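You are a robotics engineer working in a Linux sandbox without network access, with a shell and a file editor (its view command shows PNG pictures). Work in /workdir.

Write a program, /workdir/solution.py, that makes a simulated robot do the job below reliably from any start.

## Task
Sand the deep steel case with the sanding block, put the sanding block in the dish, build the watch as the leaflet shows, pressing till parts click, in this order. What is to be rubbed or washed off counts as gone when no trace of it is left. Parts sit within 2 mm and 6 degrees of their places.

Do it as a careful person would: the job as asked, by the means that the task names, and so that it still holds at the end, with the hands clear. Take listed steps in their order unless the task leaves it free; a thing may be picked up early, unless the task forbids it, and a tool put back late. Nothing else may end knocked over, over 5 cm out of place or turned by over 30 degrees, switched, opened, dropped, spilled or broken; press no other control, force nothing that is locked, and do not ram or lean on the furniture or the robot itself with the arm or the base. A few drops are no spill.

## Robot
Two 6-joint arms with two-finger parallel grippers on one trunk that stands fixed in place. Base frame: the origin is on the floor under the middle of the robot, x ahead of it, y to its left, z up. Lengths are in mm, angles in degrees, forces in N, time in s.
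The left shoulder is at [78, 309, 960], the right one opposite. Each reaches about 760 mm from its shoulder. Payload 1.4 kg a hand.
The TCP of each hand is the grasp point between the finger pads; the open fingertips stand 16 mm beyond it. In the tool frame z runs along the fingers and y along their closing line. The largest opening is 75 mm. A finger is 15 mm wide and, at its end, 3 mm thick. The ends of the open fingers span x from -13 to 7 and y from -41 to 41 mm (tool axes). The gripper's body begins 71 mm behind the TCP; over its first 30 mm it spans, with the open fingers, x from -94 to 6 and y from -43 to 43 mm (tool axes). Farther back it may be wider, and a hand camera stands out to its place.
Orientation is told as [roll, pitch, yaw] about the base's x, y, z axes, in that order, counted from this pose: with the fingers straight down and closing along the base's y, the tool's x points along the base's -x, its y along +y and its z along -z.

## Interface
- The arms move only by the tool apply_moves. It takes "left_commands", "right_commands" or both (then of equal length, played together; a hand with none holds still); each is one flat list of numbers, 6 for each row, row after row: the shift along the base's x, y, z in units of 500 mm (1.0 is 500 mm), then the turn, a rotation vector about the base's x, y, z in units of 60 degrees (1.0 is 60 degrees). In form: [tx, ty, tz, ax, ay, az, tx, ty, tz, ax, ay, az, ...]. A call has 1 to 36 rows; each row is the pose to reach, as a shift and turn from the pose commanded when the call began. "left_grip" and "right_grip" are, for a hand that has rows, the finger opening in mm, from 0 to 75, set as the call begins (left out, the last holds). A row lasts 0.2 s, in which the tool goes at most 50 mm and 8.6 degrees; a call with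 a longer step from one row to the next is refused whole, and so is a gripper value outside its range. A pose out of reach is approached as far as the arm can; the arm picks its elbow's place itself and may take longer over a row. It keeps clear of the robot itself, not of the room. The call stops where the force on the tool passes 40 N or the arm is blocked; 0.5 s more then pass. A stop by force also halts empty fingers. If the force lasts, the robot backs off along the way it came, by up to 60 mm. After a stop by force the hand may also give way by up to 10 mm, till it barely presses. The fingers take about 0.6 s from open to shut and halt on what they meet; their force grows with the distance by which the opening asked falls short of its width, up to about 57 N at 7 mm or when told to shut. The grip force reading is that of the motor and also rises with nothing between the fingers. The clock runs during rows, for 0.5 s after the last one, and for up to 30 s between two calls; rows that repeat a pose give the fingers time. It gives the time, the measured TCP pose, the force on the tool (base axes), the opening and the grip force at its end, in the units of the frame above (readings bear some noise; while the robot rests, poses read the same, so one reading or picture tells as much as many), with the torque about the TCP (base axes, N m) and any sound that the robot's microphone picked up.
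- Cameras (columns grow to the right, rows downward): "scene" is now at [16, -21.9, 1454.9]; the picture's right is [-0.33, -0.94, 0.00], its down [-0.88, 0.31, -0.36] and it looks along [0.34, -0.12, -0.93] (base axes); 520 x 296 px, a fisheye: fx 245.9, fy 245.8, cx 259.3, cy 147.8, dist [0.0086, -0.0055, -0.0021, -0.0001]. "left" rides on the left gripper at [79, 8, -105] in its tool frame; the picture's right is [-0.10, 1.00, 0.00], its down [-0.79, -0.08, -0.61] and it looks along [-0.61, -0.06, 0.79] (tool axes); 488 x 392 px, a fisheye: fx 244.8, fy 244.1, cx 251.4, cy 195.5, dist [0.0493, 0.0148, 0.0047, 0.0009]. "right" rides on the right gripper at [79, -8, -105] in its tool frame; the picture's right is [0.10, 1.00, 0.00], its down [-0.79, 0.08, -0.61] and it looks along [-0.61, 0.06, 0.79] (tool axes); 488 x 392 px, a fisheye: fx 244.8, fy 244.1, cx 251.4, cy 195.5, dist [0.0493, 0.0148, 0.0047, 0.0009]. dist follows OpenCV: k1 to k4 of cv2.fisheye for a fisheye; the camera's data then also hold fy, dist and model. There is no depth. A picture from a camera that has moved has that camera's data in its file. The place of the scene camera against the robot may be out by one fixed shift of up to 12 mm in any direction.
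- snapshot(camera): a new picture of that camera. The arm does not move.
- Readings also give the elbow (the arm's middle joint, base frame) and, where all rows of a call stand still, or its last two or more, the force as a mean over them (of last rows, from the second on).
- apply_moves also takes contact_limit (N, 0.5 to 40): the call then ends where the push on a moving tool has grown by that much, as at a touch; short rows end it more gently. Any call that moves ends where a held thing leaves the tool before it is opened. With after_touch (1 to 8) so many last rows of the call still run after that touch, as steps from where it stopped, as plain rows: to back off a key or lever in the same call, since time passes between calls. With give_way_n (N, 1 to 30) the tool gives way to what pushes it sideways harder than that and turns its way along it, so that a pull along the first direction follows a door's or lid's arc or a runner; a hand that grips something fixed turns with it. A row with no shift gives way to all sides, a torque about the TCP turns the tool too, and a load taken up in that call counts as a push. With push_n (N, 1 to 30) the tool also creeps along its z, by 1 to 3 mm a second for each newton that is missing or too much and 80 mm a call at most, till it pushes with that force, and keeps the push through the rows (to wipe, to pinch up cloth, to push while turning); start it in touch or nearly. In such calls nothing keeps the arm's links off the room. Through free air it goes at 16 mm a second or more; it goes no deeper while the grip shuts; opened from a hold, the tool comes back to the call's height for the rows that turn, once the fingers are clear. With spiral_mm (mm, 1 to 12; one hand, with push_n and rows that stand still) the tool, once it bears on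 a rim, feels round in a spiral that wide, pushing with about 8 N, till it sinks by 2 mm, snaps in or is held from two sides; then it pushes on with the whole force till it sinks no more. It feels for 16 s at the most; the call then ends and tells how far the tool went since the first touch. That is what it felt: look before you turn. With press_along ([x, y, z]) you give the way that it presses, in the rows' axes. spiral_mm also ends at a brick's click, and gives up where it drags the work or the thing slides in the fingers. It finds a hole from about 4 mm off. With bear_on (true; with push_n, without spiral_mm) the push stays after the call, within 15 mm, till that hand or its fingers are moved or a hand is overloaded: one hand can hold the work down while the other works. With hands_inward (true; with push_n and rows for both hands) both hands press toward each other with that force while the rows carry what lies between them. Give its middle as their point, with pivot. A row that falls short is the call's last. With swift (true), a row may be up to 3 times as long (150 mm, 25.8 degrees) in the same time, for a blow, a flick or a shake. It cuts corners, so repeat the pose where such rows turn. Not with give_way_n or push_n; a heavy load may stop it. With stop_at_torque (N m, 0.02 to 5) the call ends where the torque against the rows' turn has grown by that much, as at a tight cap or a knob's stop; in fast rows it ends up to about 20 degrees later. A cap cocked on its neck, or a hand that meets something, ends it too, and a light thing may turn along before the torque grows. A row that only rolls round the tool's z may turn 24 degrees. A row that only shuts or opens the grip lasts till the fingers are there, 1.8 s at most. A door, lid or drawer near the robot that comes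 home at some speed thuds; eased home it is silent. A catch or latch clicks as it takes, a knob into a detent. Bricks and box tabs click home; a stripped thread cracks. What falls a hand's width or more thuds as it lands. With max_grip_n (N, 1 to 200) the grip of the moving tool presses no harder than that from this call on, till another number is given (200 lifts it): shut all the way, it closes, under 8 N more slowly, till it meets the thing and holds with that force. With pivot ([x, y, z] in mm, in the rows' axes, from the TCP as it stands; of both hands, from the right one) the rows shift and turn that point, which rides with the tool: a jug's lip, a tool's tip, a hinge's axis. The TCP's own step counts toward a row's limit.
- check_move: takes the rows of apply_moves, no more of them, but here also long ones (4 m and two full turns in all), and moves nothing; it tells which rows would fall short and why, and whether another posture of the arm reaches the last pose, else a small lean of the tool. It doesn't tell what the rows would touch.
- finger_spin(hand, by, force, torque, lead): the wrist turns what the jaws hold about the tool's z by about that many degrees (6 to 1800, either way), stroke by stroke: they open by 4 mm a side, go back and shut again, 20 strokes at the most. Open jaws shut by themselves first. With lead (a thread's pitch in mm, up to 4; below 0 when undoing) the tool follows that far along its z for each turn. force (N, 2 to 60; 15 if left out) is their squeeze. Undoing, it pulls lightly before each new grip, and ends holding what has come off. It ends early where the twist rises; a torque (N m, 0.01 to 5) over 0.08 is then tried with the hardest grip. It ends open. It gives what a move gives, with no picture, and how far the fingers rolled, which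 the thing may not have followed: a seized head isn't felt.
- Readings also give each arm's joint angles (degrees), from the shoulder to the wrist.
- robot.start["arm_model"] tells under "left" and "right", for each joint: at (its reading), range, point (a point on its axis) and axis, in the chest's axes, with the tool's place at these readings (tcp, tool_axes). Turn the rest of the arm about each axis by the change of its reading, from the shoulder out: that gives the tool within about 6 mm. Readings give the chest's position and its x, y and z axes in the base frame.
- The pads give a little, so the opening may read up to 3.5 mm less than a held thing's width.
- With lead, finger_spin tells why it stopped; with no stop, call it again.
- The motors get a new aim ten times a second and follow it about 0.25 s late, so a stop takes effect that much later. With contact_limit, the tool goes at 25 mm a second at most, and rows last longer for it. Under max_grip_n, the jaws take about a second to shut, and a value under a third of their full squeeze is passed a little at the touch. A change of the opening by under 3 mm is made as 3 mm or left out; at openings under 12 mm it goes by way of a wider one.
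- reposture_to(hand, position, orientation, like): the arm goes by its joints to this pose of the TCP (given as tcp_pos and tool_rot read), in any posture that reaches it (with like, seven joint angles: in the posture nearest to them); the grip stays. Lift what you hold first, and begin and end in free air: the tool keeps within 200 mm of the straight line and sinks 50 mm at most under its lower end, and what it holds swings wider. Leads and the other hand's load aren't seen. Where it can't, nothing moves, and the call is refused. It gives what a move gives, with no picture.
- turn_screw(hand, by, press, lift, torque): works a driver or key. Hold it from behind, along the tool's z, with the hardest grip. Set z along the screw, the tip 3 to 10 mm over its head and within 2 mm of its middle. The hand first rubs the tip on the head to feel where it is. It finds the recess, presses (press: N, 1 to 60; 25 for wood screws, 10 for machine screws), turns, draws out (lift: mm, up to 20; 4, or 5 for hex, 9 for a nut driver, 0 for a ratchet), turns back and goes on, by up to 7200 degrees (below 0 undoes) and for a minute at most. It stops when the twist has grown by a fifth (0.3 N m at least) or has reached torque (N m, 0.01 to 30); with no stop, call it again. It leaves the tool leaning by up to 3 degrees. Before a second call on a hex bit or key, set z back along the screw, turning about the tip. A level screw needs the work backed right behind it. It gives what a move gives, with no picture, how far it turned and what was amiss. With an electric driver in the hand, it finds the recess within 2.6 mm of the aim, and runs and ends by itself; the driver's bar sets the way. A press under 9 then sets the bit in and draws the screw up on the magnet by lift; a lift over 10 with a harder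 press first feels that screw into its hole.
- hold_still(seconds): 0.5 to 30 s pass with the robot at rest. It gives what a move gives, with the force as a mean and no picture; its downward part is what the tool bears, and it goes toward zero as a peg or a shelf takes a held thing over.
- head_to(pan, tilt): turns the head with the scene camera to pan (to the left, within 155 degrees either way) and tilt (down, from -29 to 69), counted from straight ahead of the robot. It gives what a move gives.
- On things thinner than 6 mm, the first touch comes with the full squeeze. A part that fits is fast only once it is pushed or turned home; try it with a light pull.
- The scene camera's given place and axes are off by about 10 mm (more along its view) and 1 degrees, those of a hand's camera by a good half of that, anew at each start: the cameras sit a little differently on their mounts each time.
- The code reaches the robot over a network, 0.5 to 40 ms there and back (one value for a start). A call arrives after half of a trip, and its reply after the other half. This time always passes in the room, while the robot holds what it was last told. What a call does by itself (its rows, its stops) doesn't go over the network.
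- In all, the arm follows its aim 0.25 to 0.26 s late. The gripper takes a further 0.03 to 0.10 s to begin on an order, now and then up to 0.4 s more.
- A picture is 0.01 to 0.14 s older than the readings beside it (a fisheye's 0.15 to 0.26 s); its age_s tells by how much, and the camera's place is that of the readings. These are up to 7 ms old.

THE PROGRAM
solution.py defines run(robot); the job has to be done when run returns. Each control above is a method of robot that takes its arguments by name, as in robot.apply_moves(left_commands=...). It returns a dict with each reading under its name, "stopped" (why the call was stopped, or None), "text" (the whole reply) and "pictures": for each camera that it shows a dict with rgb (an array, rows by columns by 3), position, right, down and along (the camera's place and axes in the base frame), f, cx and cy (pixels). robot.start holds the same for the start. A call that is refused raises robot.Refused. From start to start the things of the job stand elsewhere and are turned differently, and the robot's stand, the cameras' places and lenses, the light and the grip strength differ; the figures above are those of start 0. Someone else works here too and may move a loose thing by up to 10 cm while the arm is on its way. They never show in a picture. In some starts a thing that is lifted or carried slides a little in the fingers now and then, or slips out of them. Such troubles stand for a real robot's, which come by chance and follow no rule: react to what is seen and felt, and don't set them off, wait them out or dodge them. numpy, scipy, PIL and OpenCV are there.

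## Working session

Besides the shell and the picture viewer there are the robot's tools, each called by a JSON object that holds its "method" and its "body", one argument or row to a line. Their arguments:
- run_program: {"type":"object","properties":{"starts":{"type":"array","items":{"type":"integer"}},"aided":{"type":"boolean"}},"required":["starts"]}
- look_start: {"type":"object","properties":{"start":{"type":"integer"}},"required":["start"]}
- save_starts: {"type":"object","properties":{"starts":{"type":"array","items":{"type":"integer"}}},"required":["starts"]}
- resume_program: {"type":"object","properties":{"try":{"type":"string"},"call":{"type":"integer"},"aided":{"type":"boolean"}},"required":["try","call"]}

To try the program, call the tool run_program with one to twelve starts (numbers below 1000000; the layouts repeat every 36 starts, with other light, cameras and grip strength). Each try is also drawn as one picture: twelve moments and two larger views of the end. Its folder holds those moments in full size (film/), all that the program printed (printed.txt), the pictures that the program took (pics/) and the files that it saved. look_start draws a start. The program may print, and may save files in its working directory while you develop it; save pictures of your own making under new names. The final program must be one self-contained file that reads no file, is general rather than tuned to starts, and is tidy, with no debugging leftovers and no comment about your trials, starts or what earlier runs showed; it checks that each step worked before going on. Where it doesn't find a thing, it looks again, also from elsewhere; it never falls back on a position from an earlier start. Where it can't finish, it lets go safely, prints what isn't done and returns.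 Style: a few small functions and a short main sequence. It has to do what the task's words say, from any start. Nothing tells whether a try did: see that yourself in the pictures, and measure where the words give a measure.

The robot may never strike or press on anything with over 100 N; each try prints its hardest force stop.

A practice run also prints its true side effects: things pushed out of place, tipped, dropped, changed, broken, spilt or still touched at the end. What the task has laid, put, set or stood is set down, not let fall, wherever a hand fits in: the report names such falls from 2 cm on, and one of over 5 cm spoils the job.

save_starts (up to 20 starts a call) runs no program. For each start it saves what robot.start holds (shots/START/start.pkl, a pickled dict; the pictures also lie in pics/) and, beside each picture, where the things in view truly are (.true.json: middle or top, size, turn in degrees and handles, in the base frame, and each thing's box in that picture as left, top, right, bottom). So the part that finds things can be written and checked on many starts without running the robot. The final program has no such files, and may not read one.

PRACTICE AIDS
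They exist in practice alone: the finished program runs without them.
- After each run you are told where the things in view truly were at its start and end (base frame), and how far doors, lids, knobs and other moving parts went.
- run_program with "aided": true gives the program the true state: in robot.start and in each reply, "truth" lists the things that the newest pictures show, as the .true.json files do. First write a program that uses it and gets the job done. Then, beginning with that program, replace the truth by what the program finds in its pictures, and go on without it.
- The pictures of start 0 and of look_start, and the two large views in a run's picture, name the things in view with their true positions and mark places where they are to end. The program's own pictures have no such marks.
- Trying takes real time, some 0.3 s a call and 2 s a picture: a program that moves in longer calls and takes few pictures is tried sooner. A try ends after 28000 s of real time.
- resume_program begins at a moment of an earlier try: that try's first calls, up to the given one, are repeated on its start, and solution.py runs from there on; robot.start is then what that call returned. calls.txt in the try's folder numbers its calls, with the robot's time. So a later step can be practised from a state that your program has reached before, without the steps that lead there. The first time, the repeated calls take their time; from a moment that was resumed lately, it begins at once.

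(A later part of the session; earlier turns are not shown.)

```bash
cd /workdir && cat src/50_bench.py src/60_plan.py
```

```text
# ------------------------------------------------------------------ what lies where

FOUND = .45  # the score from which a thing counts as seen


class Bench:
    """The arms, the things and the bare places of the table."""

    def __init__(self, robot):
        self.arms = [Arm(robot, side) for side in ("left", "right")]
        self.holder, self.case, self.block = make_holder(), make_case(), make_block()
        self.board, self.rest, self.dish = self.trays = make_trays()
        self.ring, self.dial, self.glass, self.bezel = self.round_parts = make_round_parts()
        self.buckle, self.tail = self.straps = make_straps()
        self.parts = [self.block, self.tail, self.buckle, self.dial, self.ring, self.bezel, self.glass]  # not yet fitted
        self.things = [make_shelf(), self.holder, self.case, *self.loose]
        self.bare = np.zeros(GRID.shape[:2], np.uint8)
        self.active = None

    @property
    def loose(self):
        return [*self.trays, *self.parts]

    @property
    def clicks(self):
        return sum(arm.clicks for arm in self.arms)

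    def fitted(self, part):
        self.parts.remove(part)
        for arm in self.arms:
            arm.clicks = 0

    def use(self, arm):
        if arm is not self.active:
            self.arms[arm is self.arms[0]].park()
            self.active = arm

    def holding(self, thing):
        return next((arm for arm in self.arms if arm.load is thing), None)

    def others(self, thing):
        return [other for other in self.things if other is not thing and other.pose is not None]

    def look(self, arm):
        """Takes a picture and sets by it the arm's errors, its load, the things nearby and the bare places."""
        view = arm.look()
        if not arm.tied:
            arm.balance = view.balance = colour_balance(view)
        if arm.load:
            arm.load.pose = arm.pose @ arm.held
        self.tie(arm, view)
        if arm.load:
            self.watch_load(view, arm)
        for thing in self.loose:
            if thing.pose is not None and thing is not arm.load and norm(thing.middle - arm.pose[:3, 3]) < 150:
                self.detect([view], thing, anywhere=False)
        if arm.tied:
            points = level(TABLE)
            bare = (view.sharpness(points) > .1) & (view.sample(view.project(points), view.materials["table"]) > .5)
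            self.bare |= cv2.morphologyEx(bare.astype(np.uint8), cv2.MORPH_OPEN, np.ones((4, 4)))
        return view

    def tie(self, arm, view):
        """The holder is fixed, level and square to the table: it shows how the arm's readings are off."""
        def fit(guess):
            return view.fit(holder, guess, (10, 10, 10, 3, 3, 3), (14, 8, 5, 3, 2, 2), self.others(holder))

        holder = self.holder
        seen = fit(holder.pose) if arm.tied else best_of(fit(guess.pose) for guess in likely_poses(view, holder, TABLE))
        if .5 < seen.quality < .86:  # its long edges may fit though it lies farther along
            seen = best_of([seen, *(fit(seen.pose @ at(y=along)) for along in (-12, 12))])
        if seen.quality < .62 or view.shows(view.project(carry(seen.pose, holder.edges[:, :3]))).mean() < .55:
            return
        if holder.pose is None:
            holder.pose = at(*seen.pose[:2, 3], TABLE, 15 * round(yaw_of(seen.pose) / 15))
            self.case.pose = holder.pose @ at(z=CASE_FOOT)
        arm.anchor(view, seen, holder.pose)
        arm.tied = True

    def seated(self, part, pose):
        gap = (inv(self.case.pose @ part.seat) @ pose)[:3, 3]
        return norm(gap[:2]) < 3 and abs(gap[2]) < 2

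    def match(self, view, thing, guess, spread):
        """Fits a loose thing near a guess; the quality also tells how well it is seen and how its colours agree."""
        others = self.others(thing)
        guess = view.vote(thing, guess, others)
        if thing is self.dial:
            guess = turned_to_twelve(view, guess)
        quality, pose, _ = view.fit(thing, guess, spread, (4, 3, 2, 2), others)
        core = carry(pose, (thing.edges[:, :3] + thing.centre) / 2)
        if thing in self.parts and any(other.covers(core).mean() > .7 for other in others if other in self.parts):
            return Fit(0.0, pose)
        shown = np.clip(view.sharpness(carry(pose, thing.edges[:, :3])) / .8, 0, 1).mean()
        colours = .5 + likeness(view, thing, pose) / 2 if thing.looks else np.sqrt(quality)
        return Fit(quality * shown ** .3 * colours, pose)

    def fit(self, view, thing, guess, ground):
        """The same where it can rest: in its seat or on the ground, a map of heights."""
        if thing in self.trays:
            if np.mean(ground[cells(carry(guess, thing.edges[:, :3]))] > 0) > .3:
                return Fit(0.0, guess)
            return self.match(view, thing, guess, (6, 6, 4, 1.5, 1.5, 5))
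        if thing.seat is not None and apart(self.case.pose @ thing.seat, guess) < 6:
            seat = self.case.pose @ thing.seat
            fit = self.match(view, thing, levelled(guess, seat[2, 3]), (3, 3, .3, .5, .5, 3))
            if fit.quality > FOUND and self.seated(thing, fit.pose):
                return fit
        on, beside = (resting(thing, guess, heights) for heights in (ground, cv2.erode(ground, np.ones((5, 5)))))
        height = .5 if self.board in view.things and on[2, 3] > TABLE + 10 and thing in self.round_parts else 1.5
        return best_of(self.match(view, thing, rest, (6, 6, height, 1, 1, 5) if tilt_of(rest) < 1 else (6, 6, 3, 4, 4, 5))
                       for rest in [on, beside][:1 + (abs(on - beside).max() > .1)]
                       if abs(carry(rest, thing.centre) - carry(guess, thing.centre))[2] < 11)

    def detect(self, views, thing, anywhere=True):
        """Looks for a thing in these views, at its last place or anywhere around; tells whether it shows."""
        above = self.loose[self.loose.index(thing):] + [arm.load for arm in self.arms]
        ground = height_map([other for other in self.others(thing) if other not in above])
        guesses = [(view, fit) for view in views for z in thing.levels * anywhere
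                   for fit in likely_poses(view, thing, TABLE + z)
                   if thing.pose is None or apart(fit.pose, thing.pose) < 230]
        guesses = [(view, fit.pose) for view, fit in sorted(guesses, key=lambda guess: -guess[1].quality)[:24]]
        best, seen_in = Fit(FOUND, None), None
        for view, guess in [(view, thing.pose) for view in views if thing.pose is not None] + guesses:
            quality, pose, _ = self.fit(view, thing, guess, ground)
            if quality and thing.pose is not None and abs(pose - thing.pose)[:3] @ (20, 0, 0, 1) @ (1, 1, 0) < 8:
                quality += .1  # it is most likely where it was
            if quality > best.quality:
                best, seen_in = Fit(quality, pose), view
        if seen_in:
            thing.pose = best.pose
            seen_in.things.append(thing)
        return bool(seen_in)

    def watch_load(self, view, arm):
        """Measures how the thing sits in the fingers, where it may have slid."""
        thing = arm.load
        thing.pose = arm.pose @ arm.held
        others = self.others(thing)
        still = view.fit(thing, thing.pose, (.8, .8, .8, 1, 1, 1.5), (2, 2, 2), others)
        slid = view.fit(thing, view.vote(thing, thing.pose, others), (2, 2, 2.5, 5, 5, 2), (5, 3, 2, 2), others)
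        faint = thing is self.glass and apart(thing.pose, self.case.pose) < 40  # the case's rim looks much like it
        quality, pose, _ = slid if slid.quality > max(still.quality + (.3 if faint else .08), .5) else still
        if quality > .3:
            thing.pose, arm.held = pose, inv(arm.pose) @ pose

    def heights(self, skip):
        """Two maps of heights over the table: of the known things, and of what else may stand there."""
        hidden = (self.bare == 0) & (height_map(self.others(None)) == 0)
        depth = CELL * cv2.distanceTransform(hidden.astype(np.uint8), cv2.DIST_L2, 5).clip(0, 200)
        behind = np.inf if self.holder.pose is None else self.holder.pose[0, 3] + 60
        unknown = np.clip(2.3 * (depth - 3), 0, np.where(GRID[..., 0] > behind, 270, 26))
        return height_map(self.others(skip)), unknown


# ------------------------------------------------------------------ planning

LEANS = (-15, -6, 2, 8, 14, 20, 25, 30, 35, 39)
RELAY = 9  # what it costs to set a thing down and take it anew


def hand_points(width):
    """Points on the hand that meet the things on the table first, and some in its camera's sight."""
    hulls = hand_hulls(width)
    corners = [finger[:4] + share * (finger[4:] - finger[:4]) for finger in (hulls[0], hulls[2])
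               for share in (0, .1, .2, .35, .55, .8)]
    middles = [(points[:2] + points[2:]) / 2 for points in corners]
    return np.vstack([*corners, *middles, *hulls[1:], [(75, 0, -80), (70, 0, -60), (62, 0, -40)]])


def pose_costs(arm, poses, width, heights):
    """What speaks against each of these tool poses; infinite where it is out of reach or meets something."""
    flat = poses.reshape(-1, 4, 4)
    costs = np.full(len(flat), np.inf)
    room = arm.chain.room(arm.joints(flat))
    wrist = (flat @ [40, 0, -170, 1])[:, :2]
    near = np.flatnonzero((room > 3) & (norm(wrist - arm.chain.points[0, :2] * [1, -1], axis=1) > 230))
    if len(near):
        room = np.minimum(room[near], 5 + arm.chain.room(arm.joints(at(z=CRUISE - TABLE) @ flat[near])))
        points = (flat[near] @ np.c_[hand_points(width), np.ones(len(hand_points(width)))].T).transpose(0, 2, 1)
        known, unknown = heights
        hit, close, doubtful, tall = (
            (layer[cells(points)] + TABLE - points[..., 2]).max(1).clip(0) for layer in
            (known, cv2.dilate(known, np.ones((5, 5))), unknown, np.where(unknown > 26, unknown + 10, 0)))
        lean = -np.degrees(np.arcsin(flat[near, 2, 0]))
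        cost = ((lean - 8) / 12) ** 2 + 5 * np.clip(1 - room / 18, 0, 1) ** 2 + .2 * close + .6 * hit + .1 * doubtful
        for pose in arm.shunned:
            cost += 5 * ((norm((flat[near] - pose)[:, :3, 3], axis=1) < 9) & (norm(turn_of(flat[near] @ inv(pose)), axis=1) < 10))
        costs[near] = np.where((room > 0) & (hit < 7) & (tall < 3), cost, np.inf)
    return costs.reshape(poses.shape[:-2])


def cheapest(bench, poses, width, extra=0.0, skip=None, arms=None):
    """The arm and the tool pose that serve best; an arm that is at work is liked better."""
    heights = bench.heights(skip)
    costs = np.array([pose_costs(arm, poses, width, heights) + extra + .7 * (arm is not bench.active)
                      for arm in arms or bench.arms])
    arm, index = np.unravel_index(costs.argmin(), costs.shape)
    if costs.min() == np.inf:
        raise Trouble("no arm gets there")
    return (arms or bench.arms)[arm], index


def free_spots(bench, thing):
    """A few poses for each yaw where the thing has room on the bare table before the holder."""
    clear = CELL * cv2.distanceTransform(bench.bare & (bench.heights(thing)[0] == 0), cv2.DIST_L2, 5)
    middles = GRID[::10, ::10].reshape(-1, 2)
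    middles = middles[(middles[:, 0] < bench.holder.pose[0, 3] - 50) & (abs(middles[:, 1]) < 260)]
    points, spots = thing.edges[:, :2], []
    for yaw in range(0, 360, 30):
        pose = at(0, 0, TABLE, yaw) @ at(*-thing.corners.mean(0)[:2])
        room = clear[cells(middles[:, None] + points @ pose[:2, :2].T + pose[:2, 3])].min(1)
        order = np.argsort(norm(middles - [340, 0], axis=1) - 6 * np.minimum(room, 25))
        spots += [at(*middles[k]) @ pose for k in order[room[order] > 14][:25:8]]
    return np.array(spots)


def route(bench, thing, places, extra=0.0, then=None):
    """The arm, its hold (the tool's pose on the thing) and the index of the place to go for.

    Where no hold serves both ends, a free spot to change the hold at is given instead of the index.
    A hold that also serves for one of the places in then is liked better.
    """
    def costs(arm, poses, holds):
        return pose_costs(arm, poses[:, None] @ holds, thing.width + 9, heights)

    def best(goals, toll):
        choices = [(np.inf, None, None, None)]
        for arm, (holds, first) in starts.items():
            total = first + costs(arm, goals, holds) + np.reshape(toll, (-1, 1))
            goal, hold = np.unravel_index(total.argmin(), total.shape)
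            choices.append((total.min(), arm, holds[hold], goal))
        return min(choices, key=lambda choice: choice[0])

    heights = bench.heights(thing)
    every = np.array([grip @ fingertips(0, lean) for grip in thing.grips for lean in LEANS])
    starts = {arm: (inv(arm.held)[None], np.zeros(1)) for arm in bench.arms if arm.load is thing}
    for arm in [] if starts else bench.arms:
        first = costs(arm, thing.pose[None], every)[0] + .7 * (arm is not bench.active)
        first += (norm((every @ [*TIP, 1])[:, :2] - thing.centre[:2], axis=1) / 25) ** 2
        first += .5 * (norm(turn_of(inv(arm.pose) @ thing.pose @ every), axis=1) > 4)
        if then is not None:
            first += np.minimum(costs(arm, then, every).min(0), RELAY)
        if first.min() < np.inf:
            keep = np.argsort(first)[:min(90, np.isfinite(first).sum())]
            starts[arm] = every[keep], first[keep]
    cost, arm, hold, index = best(places, extra)
    spots = free_spots(bench, thing) if cost > RELAY + 3 else []
    if len(spots):
        onward = np.min([(costs(arm, spots, every) + (costs(arm, places, every) + np.reshape(extra, (-1, 1))).min(0)).min(1)
                         for arm in bench.arms], 0)
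        relay = best(spots, onward + RELAY)
        if relay[0] < cost:
            return relay[1], relay[2], spots[relay[3]]
    if cost == np.inf:
        raise Trouble(f"no hold on the {thing.name} serves")
    return arm, hold, int(index)
```

```bash
cd /workdir && cat src/70_handle.py src/80_job.py
```

```text
# ------------------------------------------------------------------ looking around

OVERVIEW = [(-110, 0, 235), (-85, 70, 235), (-85, -70, 235), (-165, 0, 215), (-130, 105, 215), (-130, -105, 215)]
CLOSE_UP = [(-45, 35, 165), (-45, -35, 165)]
ALONG_LUGS = [(0, 75), (-30, 75), (-45, 100), (-60, 130)]
SURVEY = {"left": [(40, 130), (-70, 190), (-150, 40)], "right": [(-150, -130), (-130, -300), (0, -220)]}


def look_at(bench, point, eyes=OVERVIEW, arms=None):
    """Takes a picture of a point with a hand's camera at one of these offsets from it."""
    camera = np.array([79, 0, -105])
    poses = np.array([frame(fingertips(yaw, lean)[:3, :3], np.add(point, eye)) @ at(*-camera)
                      for eye in eyes for yaw in range(-105, 106, 15) for lean in LEANS])
    x, y, z = ((inv(poses) @ [*point, 1])[:, :3] - camera).T
    astray = ((np.degrees(np.arctan2(-x, z)) - 14) / 6) ** 2 + (np.degrees(np.arctan2(y, z)) / 15) ** 2
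    arm, index = cheapest(bench, poses, 75, astray, arms=arms or [arm for arm in bench.arms if arm.load])
    bench.use(arm)
    arm.travel(poses[index], None if arm.load else 75)
    return bench.look(arm)


def survey(bench):
    """Looks over the table with both arms and notes where the loose things lie."""
    views = []
    for arm in bench.arms:
        if any(other.load for other in bench.arms if other is not arm):
            continue
        for point in ((450, 0, TABLE), (540, 0, TABLE), (470, 90, TABLE), (470, -90, TABLE)):
            if not arm.tied:
                view = look_at(bench, point if bench.holder.pose is None else bench.holder.middle + point - (450, 0, TABLE), arms=[arm])
                views += [view] * arm.tied
        if not arm.tied:
            raise Trouble("the holder is not to be seen")
        views += [look_at(bench, carry(bench.holder.pose, (x, y, 0)), arms=[arm]) for x, y in SURVEY[arm.side]]
    for thing in bench.loose:
        if not bench.holding(thing):
            bench.detect(views, thing)


def search(bench, thing, anew=False):
    """Looks for a thing around its last place, then all over the table."""
    last = bench.holder.middle - (100, 0, 0) if thing.pose is None else thing.middle
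    if anew:
        thing.pose = None
    for offset in ((0, 0), (-70, 70), (-70, -70), (50, 70), (50, -70)):
        view = look_at(bench, (*last[:2] + offset, TABLE))
        if thing in [other for other in bench.loose if other in (*bench.trays, thing) and bench.detect([view], other)]:
            return
    thing.pose = None
    survey(bench)
    if thing.pose is None:
        raise Trouble(f"the {thing.name} is not to be seen")


# ------------------------------------------------------------------ handling

def persist(step, *arguments, tries=7):
    """Repeats a step that runs into trouble."""
    for _ in range(tries):
        try:
            return step(*arguments)
        except Trouble as trouble:
            print(trouble)
    raise Defeat(f"{tries} tries have failed")


def settle(bench, arm, goal, point, within, below=0.0, aside=0.0):
    """Brings a point of the tool to the pose that goal() wants after a look, within so far along the holder's axes."""
    def miss():
        return carry(arm.pose, point) - carry(goal(), point)

    def near():
        return norm(miss() @ bench.holder.pose[:3, :3] / within) < 1 + attempt / 6

    bias = np.zeros(2)
    for attempt in range(10):
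        arm.arrive(at(*-bias, -below) @ goal(), aside)
        bias = np.clip(bias + .4 * miss()[:2], -2, 2)
        if near() or attempt % 3 == 2:
            bench.look(arm)
            if near():
                return
    arm.insist(False, goal(), "does not get to its place")


def reach_for(bench, poses, opening, within, below=0.0, extra=0.0, skip=None):
    """Brings an empty hand to the best of these poses; gives the arm."""
    arm, index = cheapest(bench, poses, opening, extra, skip)
    bench.use(arm)
    arm.travel(poses[index], opening)
    bench.look(arm)
    settle(bench, arm, lambda: poses[index], TIP, within, below)
    return arm


def hover(bench, thing, places, extra, then):
    """Brings the best hand over the thing and makes sure of where it lies; gives the arm and its hold."""
    watcher, searched = None, False
    for _ in range(6):
        arm, hold, _ = route(bench, thing, places, extra, then)
        gap = inv(arm.pose) @ thing.pose @ hold
        if arm is watcher and norm(turn_of(gap)) < 12 and apart(arm.pose, thing.pose @ hold) < 20:
            return arm, hold
        bench.use(arm)
        arm.travel(thing.pose @ hold, thing.width + 10)
        watcher = arm
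        if not bench.detect([bench.look(arm)], thing) and not searched:
            search(bench, thing)
            watcher, searched = None, True
    raise Trouble(f"the {thing.name} does not stay where it was seen")


def take(bench, thing, places, extra=0.0, then=None):
    """Grips and lifts a thing with a hold that serves for one of the places."""
    if thing.pose is None:
        search(bench, thing)
    arm, hold = hover(bench, thing, places, extra, then)
    settle(bench, arm, lambda: thing.pose @ hold, TIP, (1.8, 1.8, 1.1 + thing.sink / 3))
    if thing.sink:
        arm.rise(-thing.sink, 3)
    arm.grip(0, 8, max_grip_n=thing.force)
    if abs(arm.width - thing.width) > 3.5:
        arm.shunned.append(arm.pose)
        arm.grip(thing.width + 10)
        search(bench, thing, anew=True)
        raise Trouble(f"the fingers missed the {thing.name}")
    arm.load, arm.held = thing, inv(arm.pose) @ thing.pose
    arm.held[1, 3] -= carry(arm.held, thing.centre)[1]
    arm.rise(20, 6, thing.aside * thing.pose[:3, 0])
    bench.look(arm)


def land(bench, arm, base, place, within, below=0.0):
    """Lowers the load to a place on the base thing, aiming so far below it."""
    def goal():
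        return base.pose @ place @ inv(arm.held)

    arm.travel(goal())
    if base not in bench.look(arm).things and base in bench.loose:
        search(bench, base)
        arm.travel(goal())
        bench.look(arm)
    settle(bench, arm, goal, arm.held[:3, 3], within, below, arm.load.aside * (base.pose @ place)[:3, 0])


def let_go(arm):
    thing, arm.load = arm.load, None
    thing.pose = arm.pose @ arm.held
    arm.grip(thing.width + 9, 5)
    arm.rise(8, 4)
    arm.rise(17)


def set_aside(bench, arm, spot):
    land(bench, arm, bench.holder, inv(bench.holder.pose) @ spot, 3.5, 4)
    let_go(arm)


def fetch(bench, thing, base, places, extra=0.0, then=None):
    """Gets the thing into a hand that reaches one of the places on the base thing; gives the arm and the place."""
    for _ in range(4):
        if not bench.holding(thing):
            take(bench, thing, base.pose @ places, extra, then)
        arm, _, goal = route(bench, thing, base.pose @ places, extra)
        if isinstance(goal, int):
            return arm, places[goal]
        set_aside(bench, arm, goal)
    raise Trouble(f"no hand gets the {thing.name} to the {base.name}")


def press(bench, part, pads, opening):
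    """Presses a part into its seat, harder and harder, with the fingertips at one of these frames on the seat."""
    seat = bench.case.pose @ part.seat
    poses = np.array([seat @ pad @ fingertips(0, lean) for pad in pads for lean in LEANS])
    arm = reach_for(bench, poses, opening, (1.8, 1.8, 3.5), -.8, skip=part)
    touch, point = arm.aim, carry(inv(arm.pose), seat[:3, 3])
    for force, step in ((5, 8), (11, 8), (17, 8), (23, 20), (31, 45), (39, 45)):
        free = arm.play([arm.straining(arm.angles, -force * UP, point)] * 2, step)
        if bench.clicks or not free:
            break
    if free:
        arm.play([touch], 10)
    arm.rise(25)


def pinch(bench, part, yaws, twist=0.0):
    """Closes the fingers lightly round the top of the case, which centres the part on it, and turns it by twist."""
    seat = bench.case.pose @ part.seat
    poses = np.array([seat @ at(z=-.5, yaw=yaw) @ fingertips(0, lean) for yaw in yaws for lean in LEANS])
    arm = reach_for(bench, poses, 56, (1.4, 1.4, 2), skip=part)
    arm.grip(0, 8, max_grip_n=8)
    turned = inv(arm.pose) @ seat @ at(0, 0, -2, twist) @ inv(seat) @ arm.pose
    if twist:
        arm.play([arm.aim @ between(np.eye(4), turned, share) for share in (.25, .5, .75, 1, 1)])
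    arm.grip(56, 5)
    arm.rise(25)


# ------------------------------------------------------------------ the job

def turns(place, step=30):
    return np.array([place @ at(yaw=yaw) for yaw in range(0, 360, step)])


ON_RIM, IN_DISH = turns(at(z=RIM)), turns(at(z=DISH_FLOOR))


def watch_case(bench, sides=(1, -1)):
    """Measures how the case is turned in the holder, from one of these ends of it; gives the view."""
    view = look_at(bench, bench.case.pose[:3, 3], [(x, side * y, 165) for x, y in ALONG_LUGS for side in sides])
    bench.case.pose = turned_to_lugs(view, bench.case, bench.holder.pose @ at(z=CASE_FOOT))
    return view


def rust_map(bench):
    """A picture of the case's floor in which small dark brown marks stand out."""
    def blurred(width):
        return cv2.GaussianBlur(brown * shown, (0, 0), width) / (cv2.GaussianBlur(shown, (0, 0), width) + 1e-6)

    view = watch_case(bench)
    floor = np.dstack([*np.mgrid[-15:15:.5, -15:15:.5], np.full((60, 60), FLOOR)])
    pixels, eye = view.project(carry(bench.case.pose, floor)), carry(inv(bench.case.pose), view.pose[:3, 3])
    radius = np.maximum(norm(floor[..., :2], axis=2), norm(floor[..., :2] + eye[:2] * (RIM - FLOOR) / eye[2], axis=2))
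    shown = 1.0 * (view.shows(pixels) & (radius < 14))
    if (shown * view.sample(pixels, view.materials["yellow"])).sum() > .7 * shown.sum():
        raise Defeat("the case has left its holder")
    brown = np.log(view.sample(pixels).clip(1)) @ (1, .5, -2)
    return shown * (blurred(1.2) - blurred(2.5))


def rub(arm, rim, force=12.0, reach=12.0):
    """Strokes the block across the rim, rocking it a little so that it bears on all sides in turn.

    The soft arm drags it by a sideways force, which is corrected by where the strokes end.
    """
    def aim(side, end):
        pose = rim @ frame(turn([-2.5 * side, 2 * end, 0]), (0, reach * side, 0)) @ inv(arm.held)
        return arm.straining(arm.joints(pose), rim[:3, :3] @ [along, side * drags[side], -force], sole)

    sole, touch = arm.held[:3, 3], arm.aim
    along, drags, side = 0.0, {1: force / 3, -1: force / 3, 0: 0}, 1
    free = arm.play([arm.straining(arm.angles, -force * UP, sole)], 12)
    for end in (1, -1, -1, 1) * 2:
        aims = [arm.aim]
        for _ in range(7):
            side = -side
            aims += [between(aims[-1], aim(side, end), share) for share in (.25, .5, .75, 1, 1)]
        free = free and arm.play(aims[1:], 48)
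        x, y, _ = carry(inv(rim) @ arm.pose, sole)
        along = np.clip(along + .08 * (4 * end - x), -2, 2)
        drags[side] = np.clip(drags[side] + .08 * (reach - side * y), 2, 6.5)
    free = free and arm.play([aim(0, 0)] * 2, 12) and arm.play([touch], 12)
    arm.rise(20)
    arm.insist(free, arm.pose, "was stopped while it sanded")


def fetch_block(bench):
    """Gets the block into a hand that has reach to spare at the case; gives the arm and the block's place there."""
    arm, place = fetch(bench, bench.block, bench.case, at(x=22) @ ON_RIM, then=bench.dish.pose @ IN_DISH)
    return arm, at(x=-22) @ place


def sand_once(bench):
    arm, place = fetch_block(bench)
    land(bench, arm, bench.case, place, (2, 2, 4), 1.5)
    rub(arm, bench.case.pose @ place)


def sand(bench):
    """Sands till the rust has not shown for four rounds, for its last traces are too faint for the camera."""
    persist(fetch_block, bench)
    rust, left = persist(rust_map, bench), []
    while sum(share < .1 for share in left) < 4 and len(left) < 10:
        persist(sand_once, bench)
        likeness = fftconvolve(np.pad(persist(rust_map, bench), 3), rust[::-1, ::-1], "valid")
        left.append(likeness.max() / (rust ** 2).sum())
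    if min(left) > .3:
        raise Defeat("the rust does not come off")


def clear_dish(bench):
    """Lays a strap that is in the way on the bare table."""
    for strap in (bench.buckle, bench.tail):
        if strap.pose is None or bench.dish.pose is None:
            continue
        points = carry(inv(bench.dish.pose) @ strap.pose, strap.edges[:, :3])
        if bench.holding(strap) or (norm(points[:, :2], axis=1) < 36).any():
            spots = inv(bench.holder.pose) @ free_spots(bench, strap)
            arm, place = fetch(bench, strap, bench.holder, spots)
            set_aside(bench, arm, bench.holder.pose @ place)


def block_in_dish(bench):
    view = look_at(bench, bench.dish.middle)
    return bench.detect([view], bench.block) and apart(bench.block.pose, bench.dish.pose) < 20


def put_block_away(bench):
    if bench.dish.pose is None:
        search(bench, bench.dish)
    if bench.holding(bench.block) or not block_in_dish(bench):
        arm, place = fetch(bench, bench.block, bench.dish, IN_DISH)
        land(bench, arm, bench.dish, place, 3.5, 4)
        let_go(arm)
        if not block_in_dish(bench):
            raise Trouble("the block is not in the dish")


def lay_on_case(bench, part, places, within, extra=0.0):
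    """Lets a part go just over one of these places on the case."""
    arm, place = fetch(bench, part, bench.case, at(z=part.drop) @ places, extra)
    land(bench, arm, bench.case, place, within)
    let_go(arm)
    part.pose = bench.case.pose @ at(z=-part.drop) @ place
    return bench.look(arm)


def drop_in(bench, part, places):
    """The ring and the dial lie loose on the floor of the case."""
    view = lay_on_case(bench, part, places, (.9, .9, 2.5))
    for eye in CLOSE_UP + [None]:
        if part in view.things and bench.seated(part, part.pose):
            return bench.fitted(part)
        view = look_at(bench, part.middle, [eye] if eye else OVERVIEW)
    search(bench, part, anew=True)
    raise Trouble(f"the {part.name} is not in its seat")


def fit_dial(bench):
    watch_case(bench)
    drop_in(bench, bench.dial, bench.dial.seat[None])


def at_seat(bench, part):
    return part.pose is not None and not bench.holding(part) and apart(part.pose, bench.case.pose @ part.seat) < 8


def click_in(bench, part, pad_sets, opening):
    """Presses a part that lies at its seat till it clicks; tells whether it did, else notes where it lies."""
    for pads in pad_sets:
        if not bench.clicks and at_seat(bench, part):
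            press(bench, part, pads, opening)
    if not bench.clicks:
        bench.detect([look_at(bench, bench.case.middle)], part)
        return False
    bench.fitted(part)
    return True


def fit_cover(bench, part, height, opening):
    """The glass and the bezel are not gripped again on the case, which would lift it, but nudged to its middle."""
    if not at_seat(bench, part):
        lay_on_case(bench, part, turns(part.seat), (.8, .8, 1.6))
    if not click_in(bench, part, [turns(at(z=height), 15)], opening):
        for yaws in (range(-60, -29, 15), range(30, 61, 15)):
            if at_seat(bench, part):
                pinch(bench, part, yaws)
        raise Trouble(f"the {part.name} did not click")


def straighten(bench, side):
    """Turns the case by its bezel till the lugs at this end point along the bar that is to bear the strap."""
    for _ in range(4):
        watch_case(bench, [side])
        askew = yaw_of(inv(bench.holder.pose) @ bench.case.pose)
        if abs(askew) < 2.7 or any(arm.load for arm in bench.arms):
            return
        pinch(bench, bench.bezel, range(0, 360, 15), -askew)


def strap_pads(rise):
    """One fingertip goes on the strap; the other, higher by rise, goes on the glass and keeps the case from tipping."""
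    slope = frame(turn([0, np.degrees(np.arcsin(rise / 40.6)), 0]))
    return [at(9, 0, 5.3, swing) @ slope @ at(-20.3, yaw=yaw) for swing in range(-12, 13, 6) for yaw in (90, -90)]


def fit_strap(bench, strap):
    straighten(bench, np.sign(strap.seat[1, 3]))
    rolls = np.array([0, 7, -7, 14, -14])
    if not bench.clicks:
        places = strap.seat @ np.array([frame(turn([roll, 0, 0])) for roll in rolls])
        lay_on_case(bench, strap, places, (.45, 1, 2.5), abs(rolls) / 2)
    if not click_in(bench, strap, [strap_pads(11), strap_pads(12.5)], 38):
        raise Trouble(f"the {strap.name} did not click")


def finish(bench, arm):
    """Sets down what the hand still holds and takes it away."""
    if arm.load:
        spots = inv(bench.holder.pose) @ free_spots(bench, arm.load)
        arm, place = fetch(bench, arm.load, bench.holder, spots)
        set_aside(bench, arm, bench.holder.pose @ place)
    arm.park()


def run(robot):
    bench = Bench(robot)
    steps = [("finding the things", survey),
             ("clearing the dish", clear_dish),
             ("sanding the case", sand),
             ("putting the block in the dish", put_block_away),
             ("fitting the ring", drop_in, bench.ring, turns(bench.ring.seat)),
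             ("fitting the dial", fit_dial),
             ("fitting the glass", fit_cover, bench.glass, 5, 8),
             ("fitting the bezel", fit_cover, bench.bezel, 6.8, 39),
             ("fitting the buckle strap", fit_strap, bench.buckle),
             ("fitting the tail strap", fit_strap, bench.tail),
             ("making sure that the block is still in the dish", put_block_away)]
    for number, (_, step, *arguments) in enumerate(steps):
        try:
            persist(step, bench, *arguments)
        except (Defeat, robot.Refused) as failure:
            print(f"{failure}; not done: {', '.join(name for name, *_ in steps[number:])}")
            break
    for arm in bench.arms:
        try:
            persist(finish, bench, arm, tries=3)
        except (Defeat, robot.Refused) as failure:
            print(f"{failure}; not done: taking the {arm.side} hand away")
```

```bash
cd /workdir && cat ev lg rs; P='RUST\|stroke' ./ev 35 222 249 226 239 | cut -c1-150 | head -150
```

```text
#!/bin/bash
# ev RUN START... : events
r=$1; shift
for s in "$@"; do echo "== $s"; grep "${P:-TR\|TEXT\|PRINT\|STEP}" $(printf "runs/%03d_start%d/log.txt" $((10#$r)) $s) | sed 's/  */ /g; s/\.0 / /g; s/\.0,/,/g' | cut -c1-${W:-170}; done
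#!/bin/bash
# lg run start 'pattern' nlines [occurrence] [exclude]
f=$(printf "/workdir/runs/%03d_start%d/log.txt" $((10#$1)) $2)
n=$(grep -n -- "$3" $f | sed -n "${5:-1}p" | cut -d: -f1)
tail -n +$n $f | grep -v -- "${6:-^zzz}" | head -${4:-30} | sed 's/  */ /g; s/\.0 / /g; s/-0 /0 /g' | cut -c1-${W:-200}
#!/bin/bash
# ./rs RUN START STEP [LAST_STEP] : append the saved state to solution.py (after ./mk.sh ... H) and tell the call number
cd /workdir; python3 - "$@" <<'P'
import sys,pickle,zlib,base64
run,start,step=map(int,sys.argv[1:4]); S=[s for s in pickle.load(open(f'runs/{run:03d}_start{start}/states.pkl','rb')) if s['step']==step][0]
open('solution.py','a').write(f"\nimport zlib,base64\nRESUME=pickle.loads(zlib.decompress(base64.b64decode({base64.b64encode(zlib.compress(pickle.dumps(S)))!r})))\nLAST_STEP={sys.argv[4] if len(sys.argv)>4 else 99}\n")
print(f'try {run:03d}_start{start} call',S['call'])
P
== 222
 154.8 RUST 1.0
 181.4 stroke [7.2 -19.7 -1.6] [0.7 1] 0 4 [-2.6, 3.1, 11.0]
 189.2 stroke [1.7 1.2 -1.5] [-4.2 -2.4] -0.3 4 [3, -5.1, 10.5]
 197.1 stroke [1.2 -12.8 -1.2] [1.4 -1.9] -0.7 3.4 [-0.5, 4.3, 11.0]
 204.9 stroke [2.2 22.8 -1] [-0.8 1.7] -1.1 4.9 [3.8, -0.4, 11.9]
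 212.8 stroke [3.9 -11.3 -1.4] [1.9 1.4] -1 3.3 [-4.2, 1.3, 10.1]
 220.6 stroke [0.8 0.2 -1.7] [-3.9 -2.4] -1 4 [1.3, -6.4, 11.7]
 228.4 stroke [0.5 -13.3 -1.8] [1.3 -1.8] -1.4 3.4 [-1.1, 4.4, 11.4]
 236.3 stroke [-0.7 22.3 -1.1] [-0.3 2.1] -1.7 4.9 [5.1, 0.5, 11.9]
 244.9 RUST 0.37
 266.4 stroke [7.2 -17.2 -3.1] [1 0.3] 0 4 [-4.6, 0.9, 10.8]
 274.3 stroke [5.5 3.7 -1.8] [-2.7 -2.6] -0.3 4 [2.8, -5.8, 9.7]
 282.1 stroke [-6.3 -6.5 -2.8] [1.9 -1] -1 3.6 [-2.1, 5.7, 12.7]
 289.9 stroke [-8.4 5.3 -1.9] [-2.4 3.9] -0.8 4.7 [2.6, -7.4, 11.7]
 297.8 stroke [-5 -5.3 -3.3] [1.5 2.6] 0.2 4 [-3.9, 4.9, 12.6]
 305.6 stroke [-6.8 5.7 -1.5] [-2 -0.1] 0.9 5.2 [3.2, -6.8, 13.6]
 313.5 stroke [-4.3 -6.7 -3.1] [1.6 -1.1] 1.1 4.6 [-4.5, 4.9, 14.2]
 321.3 stroke [-6.5 5.6 -1.9] [-2 3.9] 1.1 5.7 [3.3, -8.5, 12.3]
 331.3 RUST 0.21
 353.7 stroke [9.7 -9.1 -3] [1.7 -0.1] 0 4 [-0.2, 6.7, 10.1]
 361.6 stroke [6.6 3.5 -2.2] [-2.4 -3] -0.5 4 [4.7, -5.4, 10.2]
 369.4 stroke [8.2 -7.8 -3.9] [2.1 -4] -1.3 4.2 [2.6, 9.4, 9.0]
 377.2 stroke [-6.6 11.8 -1.4] [-1.4 3.9] -2 4.7 [1.7, -7.3, 14.1]
 385 stroke [-7.5 -8.6 -3.2] [1.5 3.1] -1.1 4.6 [-1.8, 5.3, 12.3]
 392.9 stroke [-7.7 21.2 -2.9] [-0.9 -0.4] -0.2 4.7 [-0.5, -5.2, 11.6]
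 400.8 stroke [-3.7 -21.2 -4.6] [-0.2 -1.1] 0.1 4.8 [-1.8, 3.9, 12.3]
 408.7 stroke [-3.5 0.4 -2.3] [-3.9 3.3] 0 4 [0, -7, 12.4]
 419.7 RUST 0.06
 444 stroke [-1.4 -17.7 -4.5] [0.6 1.4] 0 4 [-3.3, -1.3, 9.6]
 451.9 stroke [-5.6 5.5 -2.4] [-3.1 -0.1] 0.4 4 [3, -2.1, 9.2]
 459.7 stroke [-2.9 -15.7 -4.1] [1.3 -1.7] 0.6 3.5 [-1.3, 4.4, 10.5]
 467.6 stroke [-4.4 2.1 -2.9] [-4.3 3.6] 0.5 4.5 [-1, -6.5, 12.6]
 475.5 stroke [0.9 -12.8 -3.8] [1.4 1.4] 1.1 3.2 [1.7, 7.9, 9.4]
 483.4 stroke [3.9 25.8 -3.4] [0.6 -3.1] 1.4 5.3 [4.8, 1.7, 8.4]
 491.3 stroke [3.4 -11.1 -4.5] [2.2 -3.3] 0.8 3.2 [2.6, 7.2, 9.1]
 499.1 stroke [6.4 14.8 -2.9] [-1.7 1] 0.2 4.2 [5.7, 2.6, 10.4]
 511.6 RUST 0.01
 536.6 stroke [-1.1 -5.4 -4.7] [3.4 1.9] 0 4 [0.5, 4.5, 10.2]
 544.4 stroke [-6.9 3.9 -3] [-3.8 0] 0.4 4 [-2.8, -6.8, 12.0]
 552.3 stroke [-1.5 -20.6 -4.7] [0.2 -2.1] 0.6 4.5 [1.5, 7.2, 11.5]
 560.2 stroke [-4 1.1 -3.4] [-5 3.6] 0.4 4.6 [2.9, 1, 13.9]
 568 stroke [7.7 -17.5 -4.8] [1.1 0.4] 1.1 3.8 [1.3, 5.1, 10.4]
 575.9 stroke [-6 3.4 -3.2] [-4.4 -0.5] 0.8 5.5 [-6.6, -13.5, 10.7]
 583.7 stroke [-2.1 -8.1 -4] [2.4 -2.4] 0.9 3.4 [1.1, 7.9, 9.3]
 591.5 stroke [-6.1 4.7 -4.5] [-3.4 4.4] 0.8 6.2 [-1.1, -6, 12.1]
 604.7 RUST 0.01
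 629.2 stroke [-3.1 -7.3 -4.7] [2.4 1.5] 0 4 [-1.5, 4, 10.9]
 637 stroke [-5.3 4.4 -2.9] [-3.6 -0.1] 0.6 4 [-1.8, -7.9, 12.4]
 644.9 stroke [-3.8 -21.3 -5] [0.3 -1.8] 0.7 4.4 [-1.2, 4.9, 11.4]
 652.7 stroke [-2.4 0.3 -2.8] [-5 2.5] 0.7 4.6 [-1.1, -5.6, 12.9]
 660.5 stroke [4.4 -15.8 -4.9] [1.4 0.5] 1.2 3.6 [-0.2, 3.7, 10.0]
 668.3 stroke [-4.2 3.6 -3.2] [-3.8 -0.6] 1.1 5.5 [1.6, -0.9, 11.5]
 676.1 stroke [-2.3 -7.1 -5.2] [2.8 -1.7] 1.2 3.3 [-4.2, 1, 10.5]
 683.9 stroke [-5.6 5.5 -4.1] [-3.1 3.9] 1 6.2 [2.5, -4.2, 11.6]
 696.9 RUST 0.01
== 249
 159.9 RUST 1.0
 193.5 stroke [2.6 -10.7 0.7] [2.9 1] 0 4 [-5.2, -4.1, 11.3]
 201.5 stroke [-2.6 1.2 -0.2] [-4.7 -1.5] 0.1 4 [1.8, 0.6, 10.3]
 209.3 stroke [-5.7 -8.7 -0.1] [3.1 -0.8] -0 4.1 [-3, -2.7, 11.9]
 217.2 stroke [-4.3 2.1 -0.5] [-4.4 2.4] 0.1 4.9 [6.4, 2.9, 11.4]
 225.1 stroke [8.2 -15.7 -0.1] [1.9 0.5] 0.8 4.4 [-10, -7.8, 10.8]
 232.9 stroke [2.7 3.2 -1.3] [-4.3 -2.6] 0.5 5.7 [6.5, 3.9, 10.2]
 240.8 stroke [0.8 -13.8 0.3] [2.2 -1.6] -0.1 4.1 [-3.5, -1.6, 11.0]
 248.6 stroke [-2.6 26.2 -1.2] [0.4 1.7] -0.5 6.4 [4.6, 1.2, 12.4]
 265.4 RUST 0.24
 293.2 stroke [1.9 -7.8 -0.7] [3.4 1.6] 0 4 [-10.3, -8, 11.2]
 301 stroke [-4 3.1 -0.5] [-4.1 -1.3] 0.2 4 [5.8, 1.4, 11.6]
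 308.9 stroke [-5.7 -10.2 -0.8] [2.9 -0.7] 0.2 4.3 [-3.4, -2.7, 12.7]
 316.7 stroke [-4.8 1.9 -1.6] [-4.4 2.4] 0.3 4.7 [2.1, -0.6, 10.5]
 324.6 stroke [-2 -10.3 0.3] [3 2.2] 1 4.5 [-4.5, -4.5, 12.3]
 332.4 stroke [-0.4 21.4 -1.5] [-0.4 -2] 1.5 5.5 [4.6, 1.5, 12.0]
 340.3 stroke [-0.1 -9.8 -0.7] [2.8 -1.3] 1.2 4.6 [-4.8, -3, 11.9]
 348.1 stroke [7.2 8.2 -0.7] [-3 -0.4] 0.9 4.8 [8.1, 5, 9.7]
 365.2 RUST 0.06
 399.4 stroke [0.4 -11.7 -0.3] [2.7 1.3] 0 4 [1.5, 1.8, 11.7]
 407.3 stroke [1.2 1.3 -2] [-4.5 -2.3] 0.3 4 [0.5, -0.6, 9.4]
 415.2 stroke [-1.5 -13.3 -0.4] [2.5 -1.5] -0.1 4 [-1.5, -0.3, 12.7]
 423.1 stroke [0.6 10.6 -0.9] [-2.5 1] -0.3 4.9 [4.1, 2.2, 12.1]
 431 stroke [2.6 -11.2 -0.5] [2.7 1.4] -0.1 3.9 [-1.5, 0, 12.1]
 438.9 stroke [0.7 3.1 -1.8] [-4 -2.3] 0.1 5 [4.3, 2.9, 9.6]
 446.8 stroke [-1.6 -13.6 -0.5] [2.6 -1.4] -0.3 4 [-2, -0.6, 12.6]
 454.7 stroke [-1.8 19.6 -1.6] [-1 1.8] -0.5 5.7 [3.6, 0.9, 12.8]
 471.3 RUST 0.05
 499.3 stroke [2 -9.4 -0.8] [3.3 1.6] 0 4 [-4.1, -2.4, 12.2]
 507.2 stroke [1.2 1.2 -2.6] [-4.8 -2.9] 0.2 4 [6.3, 3.1, 9.8]
 515.1 stroke [-0 -10.9 -1.3] [2.5 -1.3] -0.3 4.2 [-7.7, -3.1, 10.9]
 523 stroke [-1.5 13.7 -1.4] [-1.7 1.4] -0.6 4.9 [4.7, 2.2, 12.3]
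 530.9 stroke [2.6 -11.1 -1.3] [2.7 1.6] -0.1 4.3 [-10.5, -6.3, 12.3]
 538.8 stroke [0.5 1.3 -2.4] [-4.6 -2.5] -0 4.7 [6.8, 4, 10.6]
 546.7 stroke [-1.1 -15.6 -0.9] [1.9 -1.1] -0.4 4.4 [-5.2, -1, 11.7]
 554.5 stroke [-2.1 22 -2.1] [-0.3 1.5] -0.6 5.6 [5.8, 1.4, 11.9]
 571.5 RUST 0.03
 599.2 stroke [1.4 -11.7 -1.1] [2.5 1.8] 0 4 [-2.2, -0.5, 12.2]
 607 stroke [1.9 2.3 -2.6] [-4.1 -2.9] 0.2 4 [5.4, 2.9, 11.3]
 614.9 stroke [0.2 -12.6 -1.3] [2.4 -1.4] -0.3 4 [-5, -2.8, 12.0]
 622.7 stroke [-0.7 12.9 -1.9] [-1.7 0.9] -0.6 4.8 [3.7, 0.2, 11.7]
 630.5 stroke [0.7 -10.9 -1.4] [2.9 1.5] -0.2 4 [-2.9, -1.3, 11.3]
 638.4 stroke [-6.7 13.9 -1.9] [-1.9 -1] 0 4.7 [1.6, -2.7, 12.3]
 646.2 stroke [-5.8 -8.7 -1.7] [3.2 -0.3] 0.3 4.1 [-4.6, -1.4, 13.2]
 654 stroke [4.6 5.5 -2] [-3.3 0.1] 0.4 4.5 [5, 1.7, 10.3]
 670.6 RUST 0.02
== 226
 160.3 RUST 1.0
 183.6 stroke [5.7 -7.3 -2.6] [1.9 0.8] 0 4 [0.7, -6.2, 10.6]
 191.5 stroke [4.8 3.7 -3.5] [-2.3 -3.3] -0.1 4 [-3.4, 5, 11.0]
 199.3 stroke [4.5 -7.1 -3.4] [1.3 -3.1] -0.8 4.4 [1.2, -6.5, 13.7]
 207.2 stroke [-2.5 25.8 -3.9] [0.2 2.4] -1.5 4.7 [-1.9, 2.1, 10.5]
 215.1 stroke [-13.6 -10.1 -3.9] [1 4.7] -1 4.8 [-2.7, -10.3, 8.8]
 222.9 stroke [-11.9 12 -4] [-1.6 0.2] 0.4 3.6 [0.4, 5.1, 10.6]
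 230.8 stroke [-8.3 -18.6 -3] [0.3 -0.6] 1 4.9 [2, -3.8, 10.5]
 238.6 stroke [3.7 1.9 -4.5] [-3 1] 1.4 3.6 [-6.5, 4.2, 12.4]
 249.5 RUST 0.23
 271.3 stroke [3.2 -12.3 -2.8] [0.9 1.7] 0 4 [7.8, -0.9, 11.6]
 279.1 stroke [2.8 1.9 -2.8] [-3.5 -2.6] 0.1 4 [-6.1, 2.1, 10.4]
 287 stroke [-12.1 -7.3 -3.2] [2.1 0.8] -0.5 4 [3.1, -4, 10.7]
 294.8 stroke [-9.2 4.3 -4.1] [-2.4 3.4] 0.2 4.8 [-7.9, 2.8, 9.6]
 302.7 stroke [-8.7 -5.5 -4] [2.2 4.6] 1.2 4.4 [6.4, -1.5, 10.1]
 310.5 stroke [9.4 5.3 -4.5] [-2.9 -4.7] 2 5.4 [-9.8, 2.4, 11.5]
 318.4 stroke [6.8 -8.3 -3.6] [1.6 -3.1] 0.9 4.9 [5.6, -5.1, 13.6]
 326.2 stroke [6.2 6.7 -4.1] [-2 0.4] 0.1 6 [-8.6, 2.4, 12.3]
 335.9 RUST 0.07
 357.6 stroke [5.5 -8.2 -3] [1.6 1.6] 0 4 [4.6, -3.8, 11.2]
 365.4 stroke [5.5 4.8 -4] [-2.7 -3.7] -0.1 4 [-5.7, 2.4, 11.0]
 373.3 stroke [3.2 -6.3 -3.2] [2.2 -2.2] -0.9 4.3 [5.5, -3.5, 10.8]
 381.2 stroke [-0.3 7.7 -3.8] [-1.9 1.4] -1.5 4.6 [-7.8, 1.2, 10.5]
 389.1 stroke [-0.1 -10.6 -2.8] [1.2 2.5] -1.1 4.8 [5.4, -3.3, 11.6]
 397 stroke [-11.2 26.4 -3.6] [0.2 0.3] -0.8 4.9 [-3, 2.3, 9.4]
 404.9 stroke [-9.3 -6.4 -2.8] [1.9 0.2] -0.2 4.9 [9.3, 1.2, 9.2]
 412.8 stroke [3.5 2.7 -3.9] [-3.4 0.8] 0.2 3.8 [-7.5, 1, 10.8]
 422.1 RUST 0.04
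 451.2 stroke [3.2 -9.3 -2.9] [2.1 1.7] 0 4 [4.7, -2.6, 11.2]
 459.1 stroke [-6.4 6.9 -3.4] [-2.1 -1.2] 0.1 4 [-6.3, 3.4, 10.1]
 467 stroke [-6 -8.5 -3] [1.7 -0.1] 0.3 4.2 [1.5, -5.9, 9.1]
 474.9 stroke [1.9 7.5 -4.2] [-2.4 1.3] 0.4 4.4 [-6.4, 3.1, 11.4]
 482.8 stroke [7.5 -8.3 -3.1] [1.8 1.1] 0.6 4.5 [5.7, -3.6, 11.1]
 490.7 stroke [6.5 5.6 -4.6] [-2 -4.1] 0.3 4.8 [-5, 5.1, 12.0]
 498.6 stroke [3.5 -6.3 -3.5] [1.7 -2.1] -0.5 4.8 [4.7, -6.2, 10.0]
 506.4 stroke [4.2 4.8 -3.8] [-2.6 0.3] -1.1 5.3 [-8.5, 1.7, 11.9]
 516.4 RUST 0.04
 544.9 stroke [5.9 -8.7 -2.9] [1.7 1.3] 0 4 [6.6, -3.4, 11.2]
 552.8 stroke [5 5 -4.6] [-2.2 -3.9] -0.2 4 [-6.3, 2, 11.1]
 560.6 stroke [3.1 -5.8 -3.7] [2 -2.1] -0.9 4.3 [6.1, -3.7, 11.5]
 568.5 stroke [-2.8 7 -4.1] [-2 2] -1.4 4.6 [-7.7, 1, 10.2]
 576.4 stroke [-1.4 -10.1 -3.1] [2 3] -0.9 4.8 [6.2, -3.8, 10.6]
 584.2 stroke [-6.9 6.6 -3.5] [-2.7 -1] -0.5 5 [-7.6, 2.6, 10.1]
 592.1 stroke [-5.8 -8.4 -3.1] [1.8 -0.2] -0.2 4.9 [1.7, -5.2, 8.7]
 600 stroke [-1.3 8.1 -4] [-1.7 1.4] -0.1 5.4 [-4.2, 3.4, 10.8]
 609.9 RUST 0.04
```

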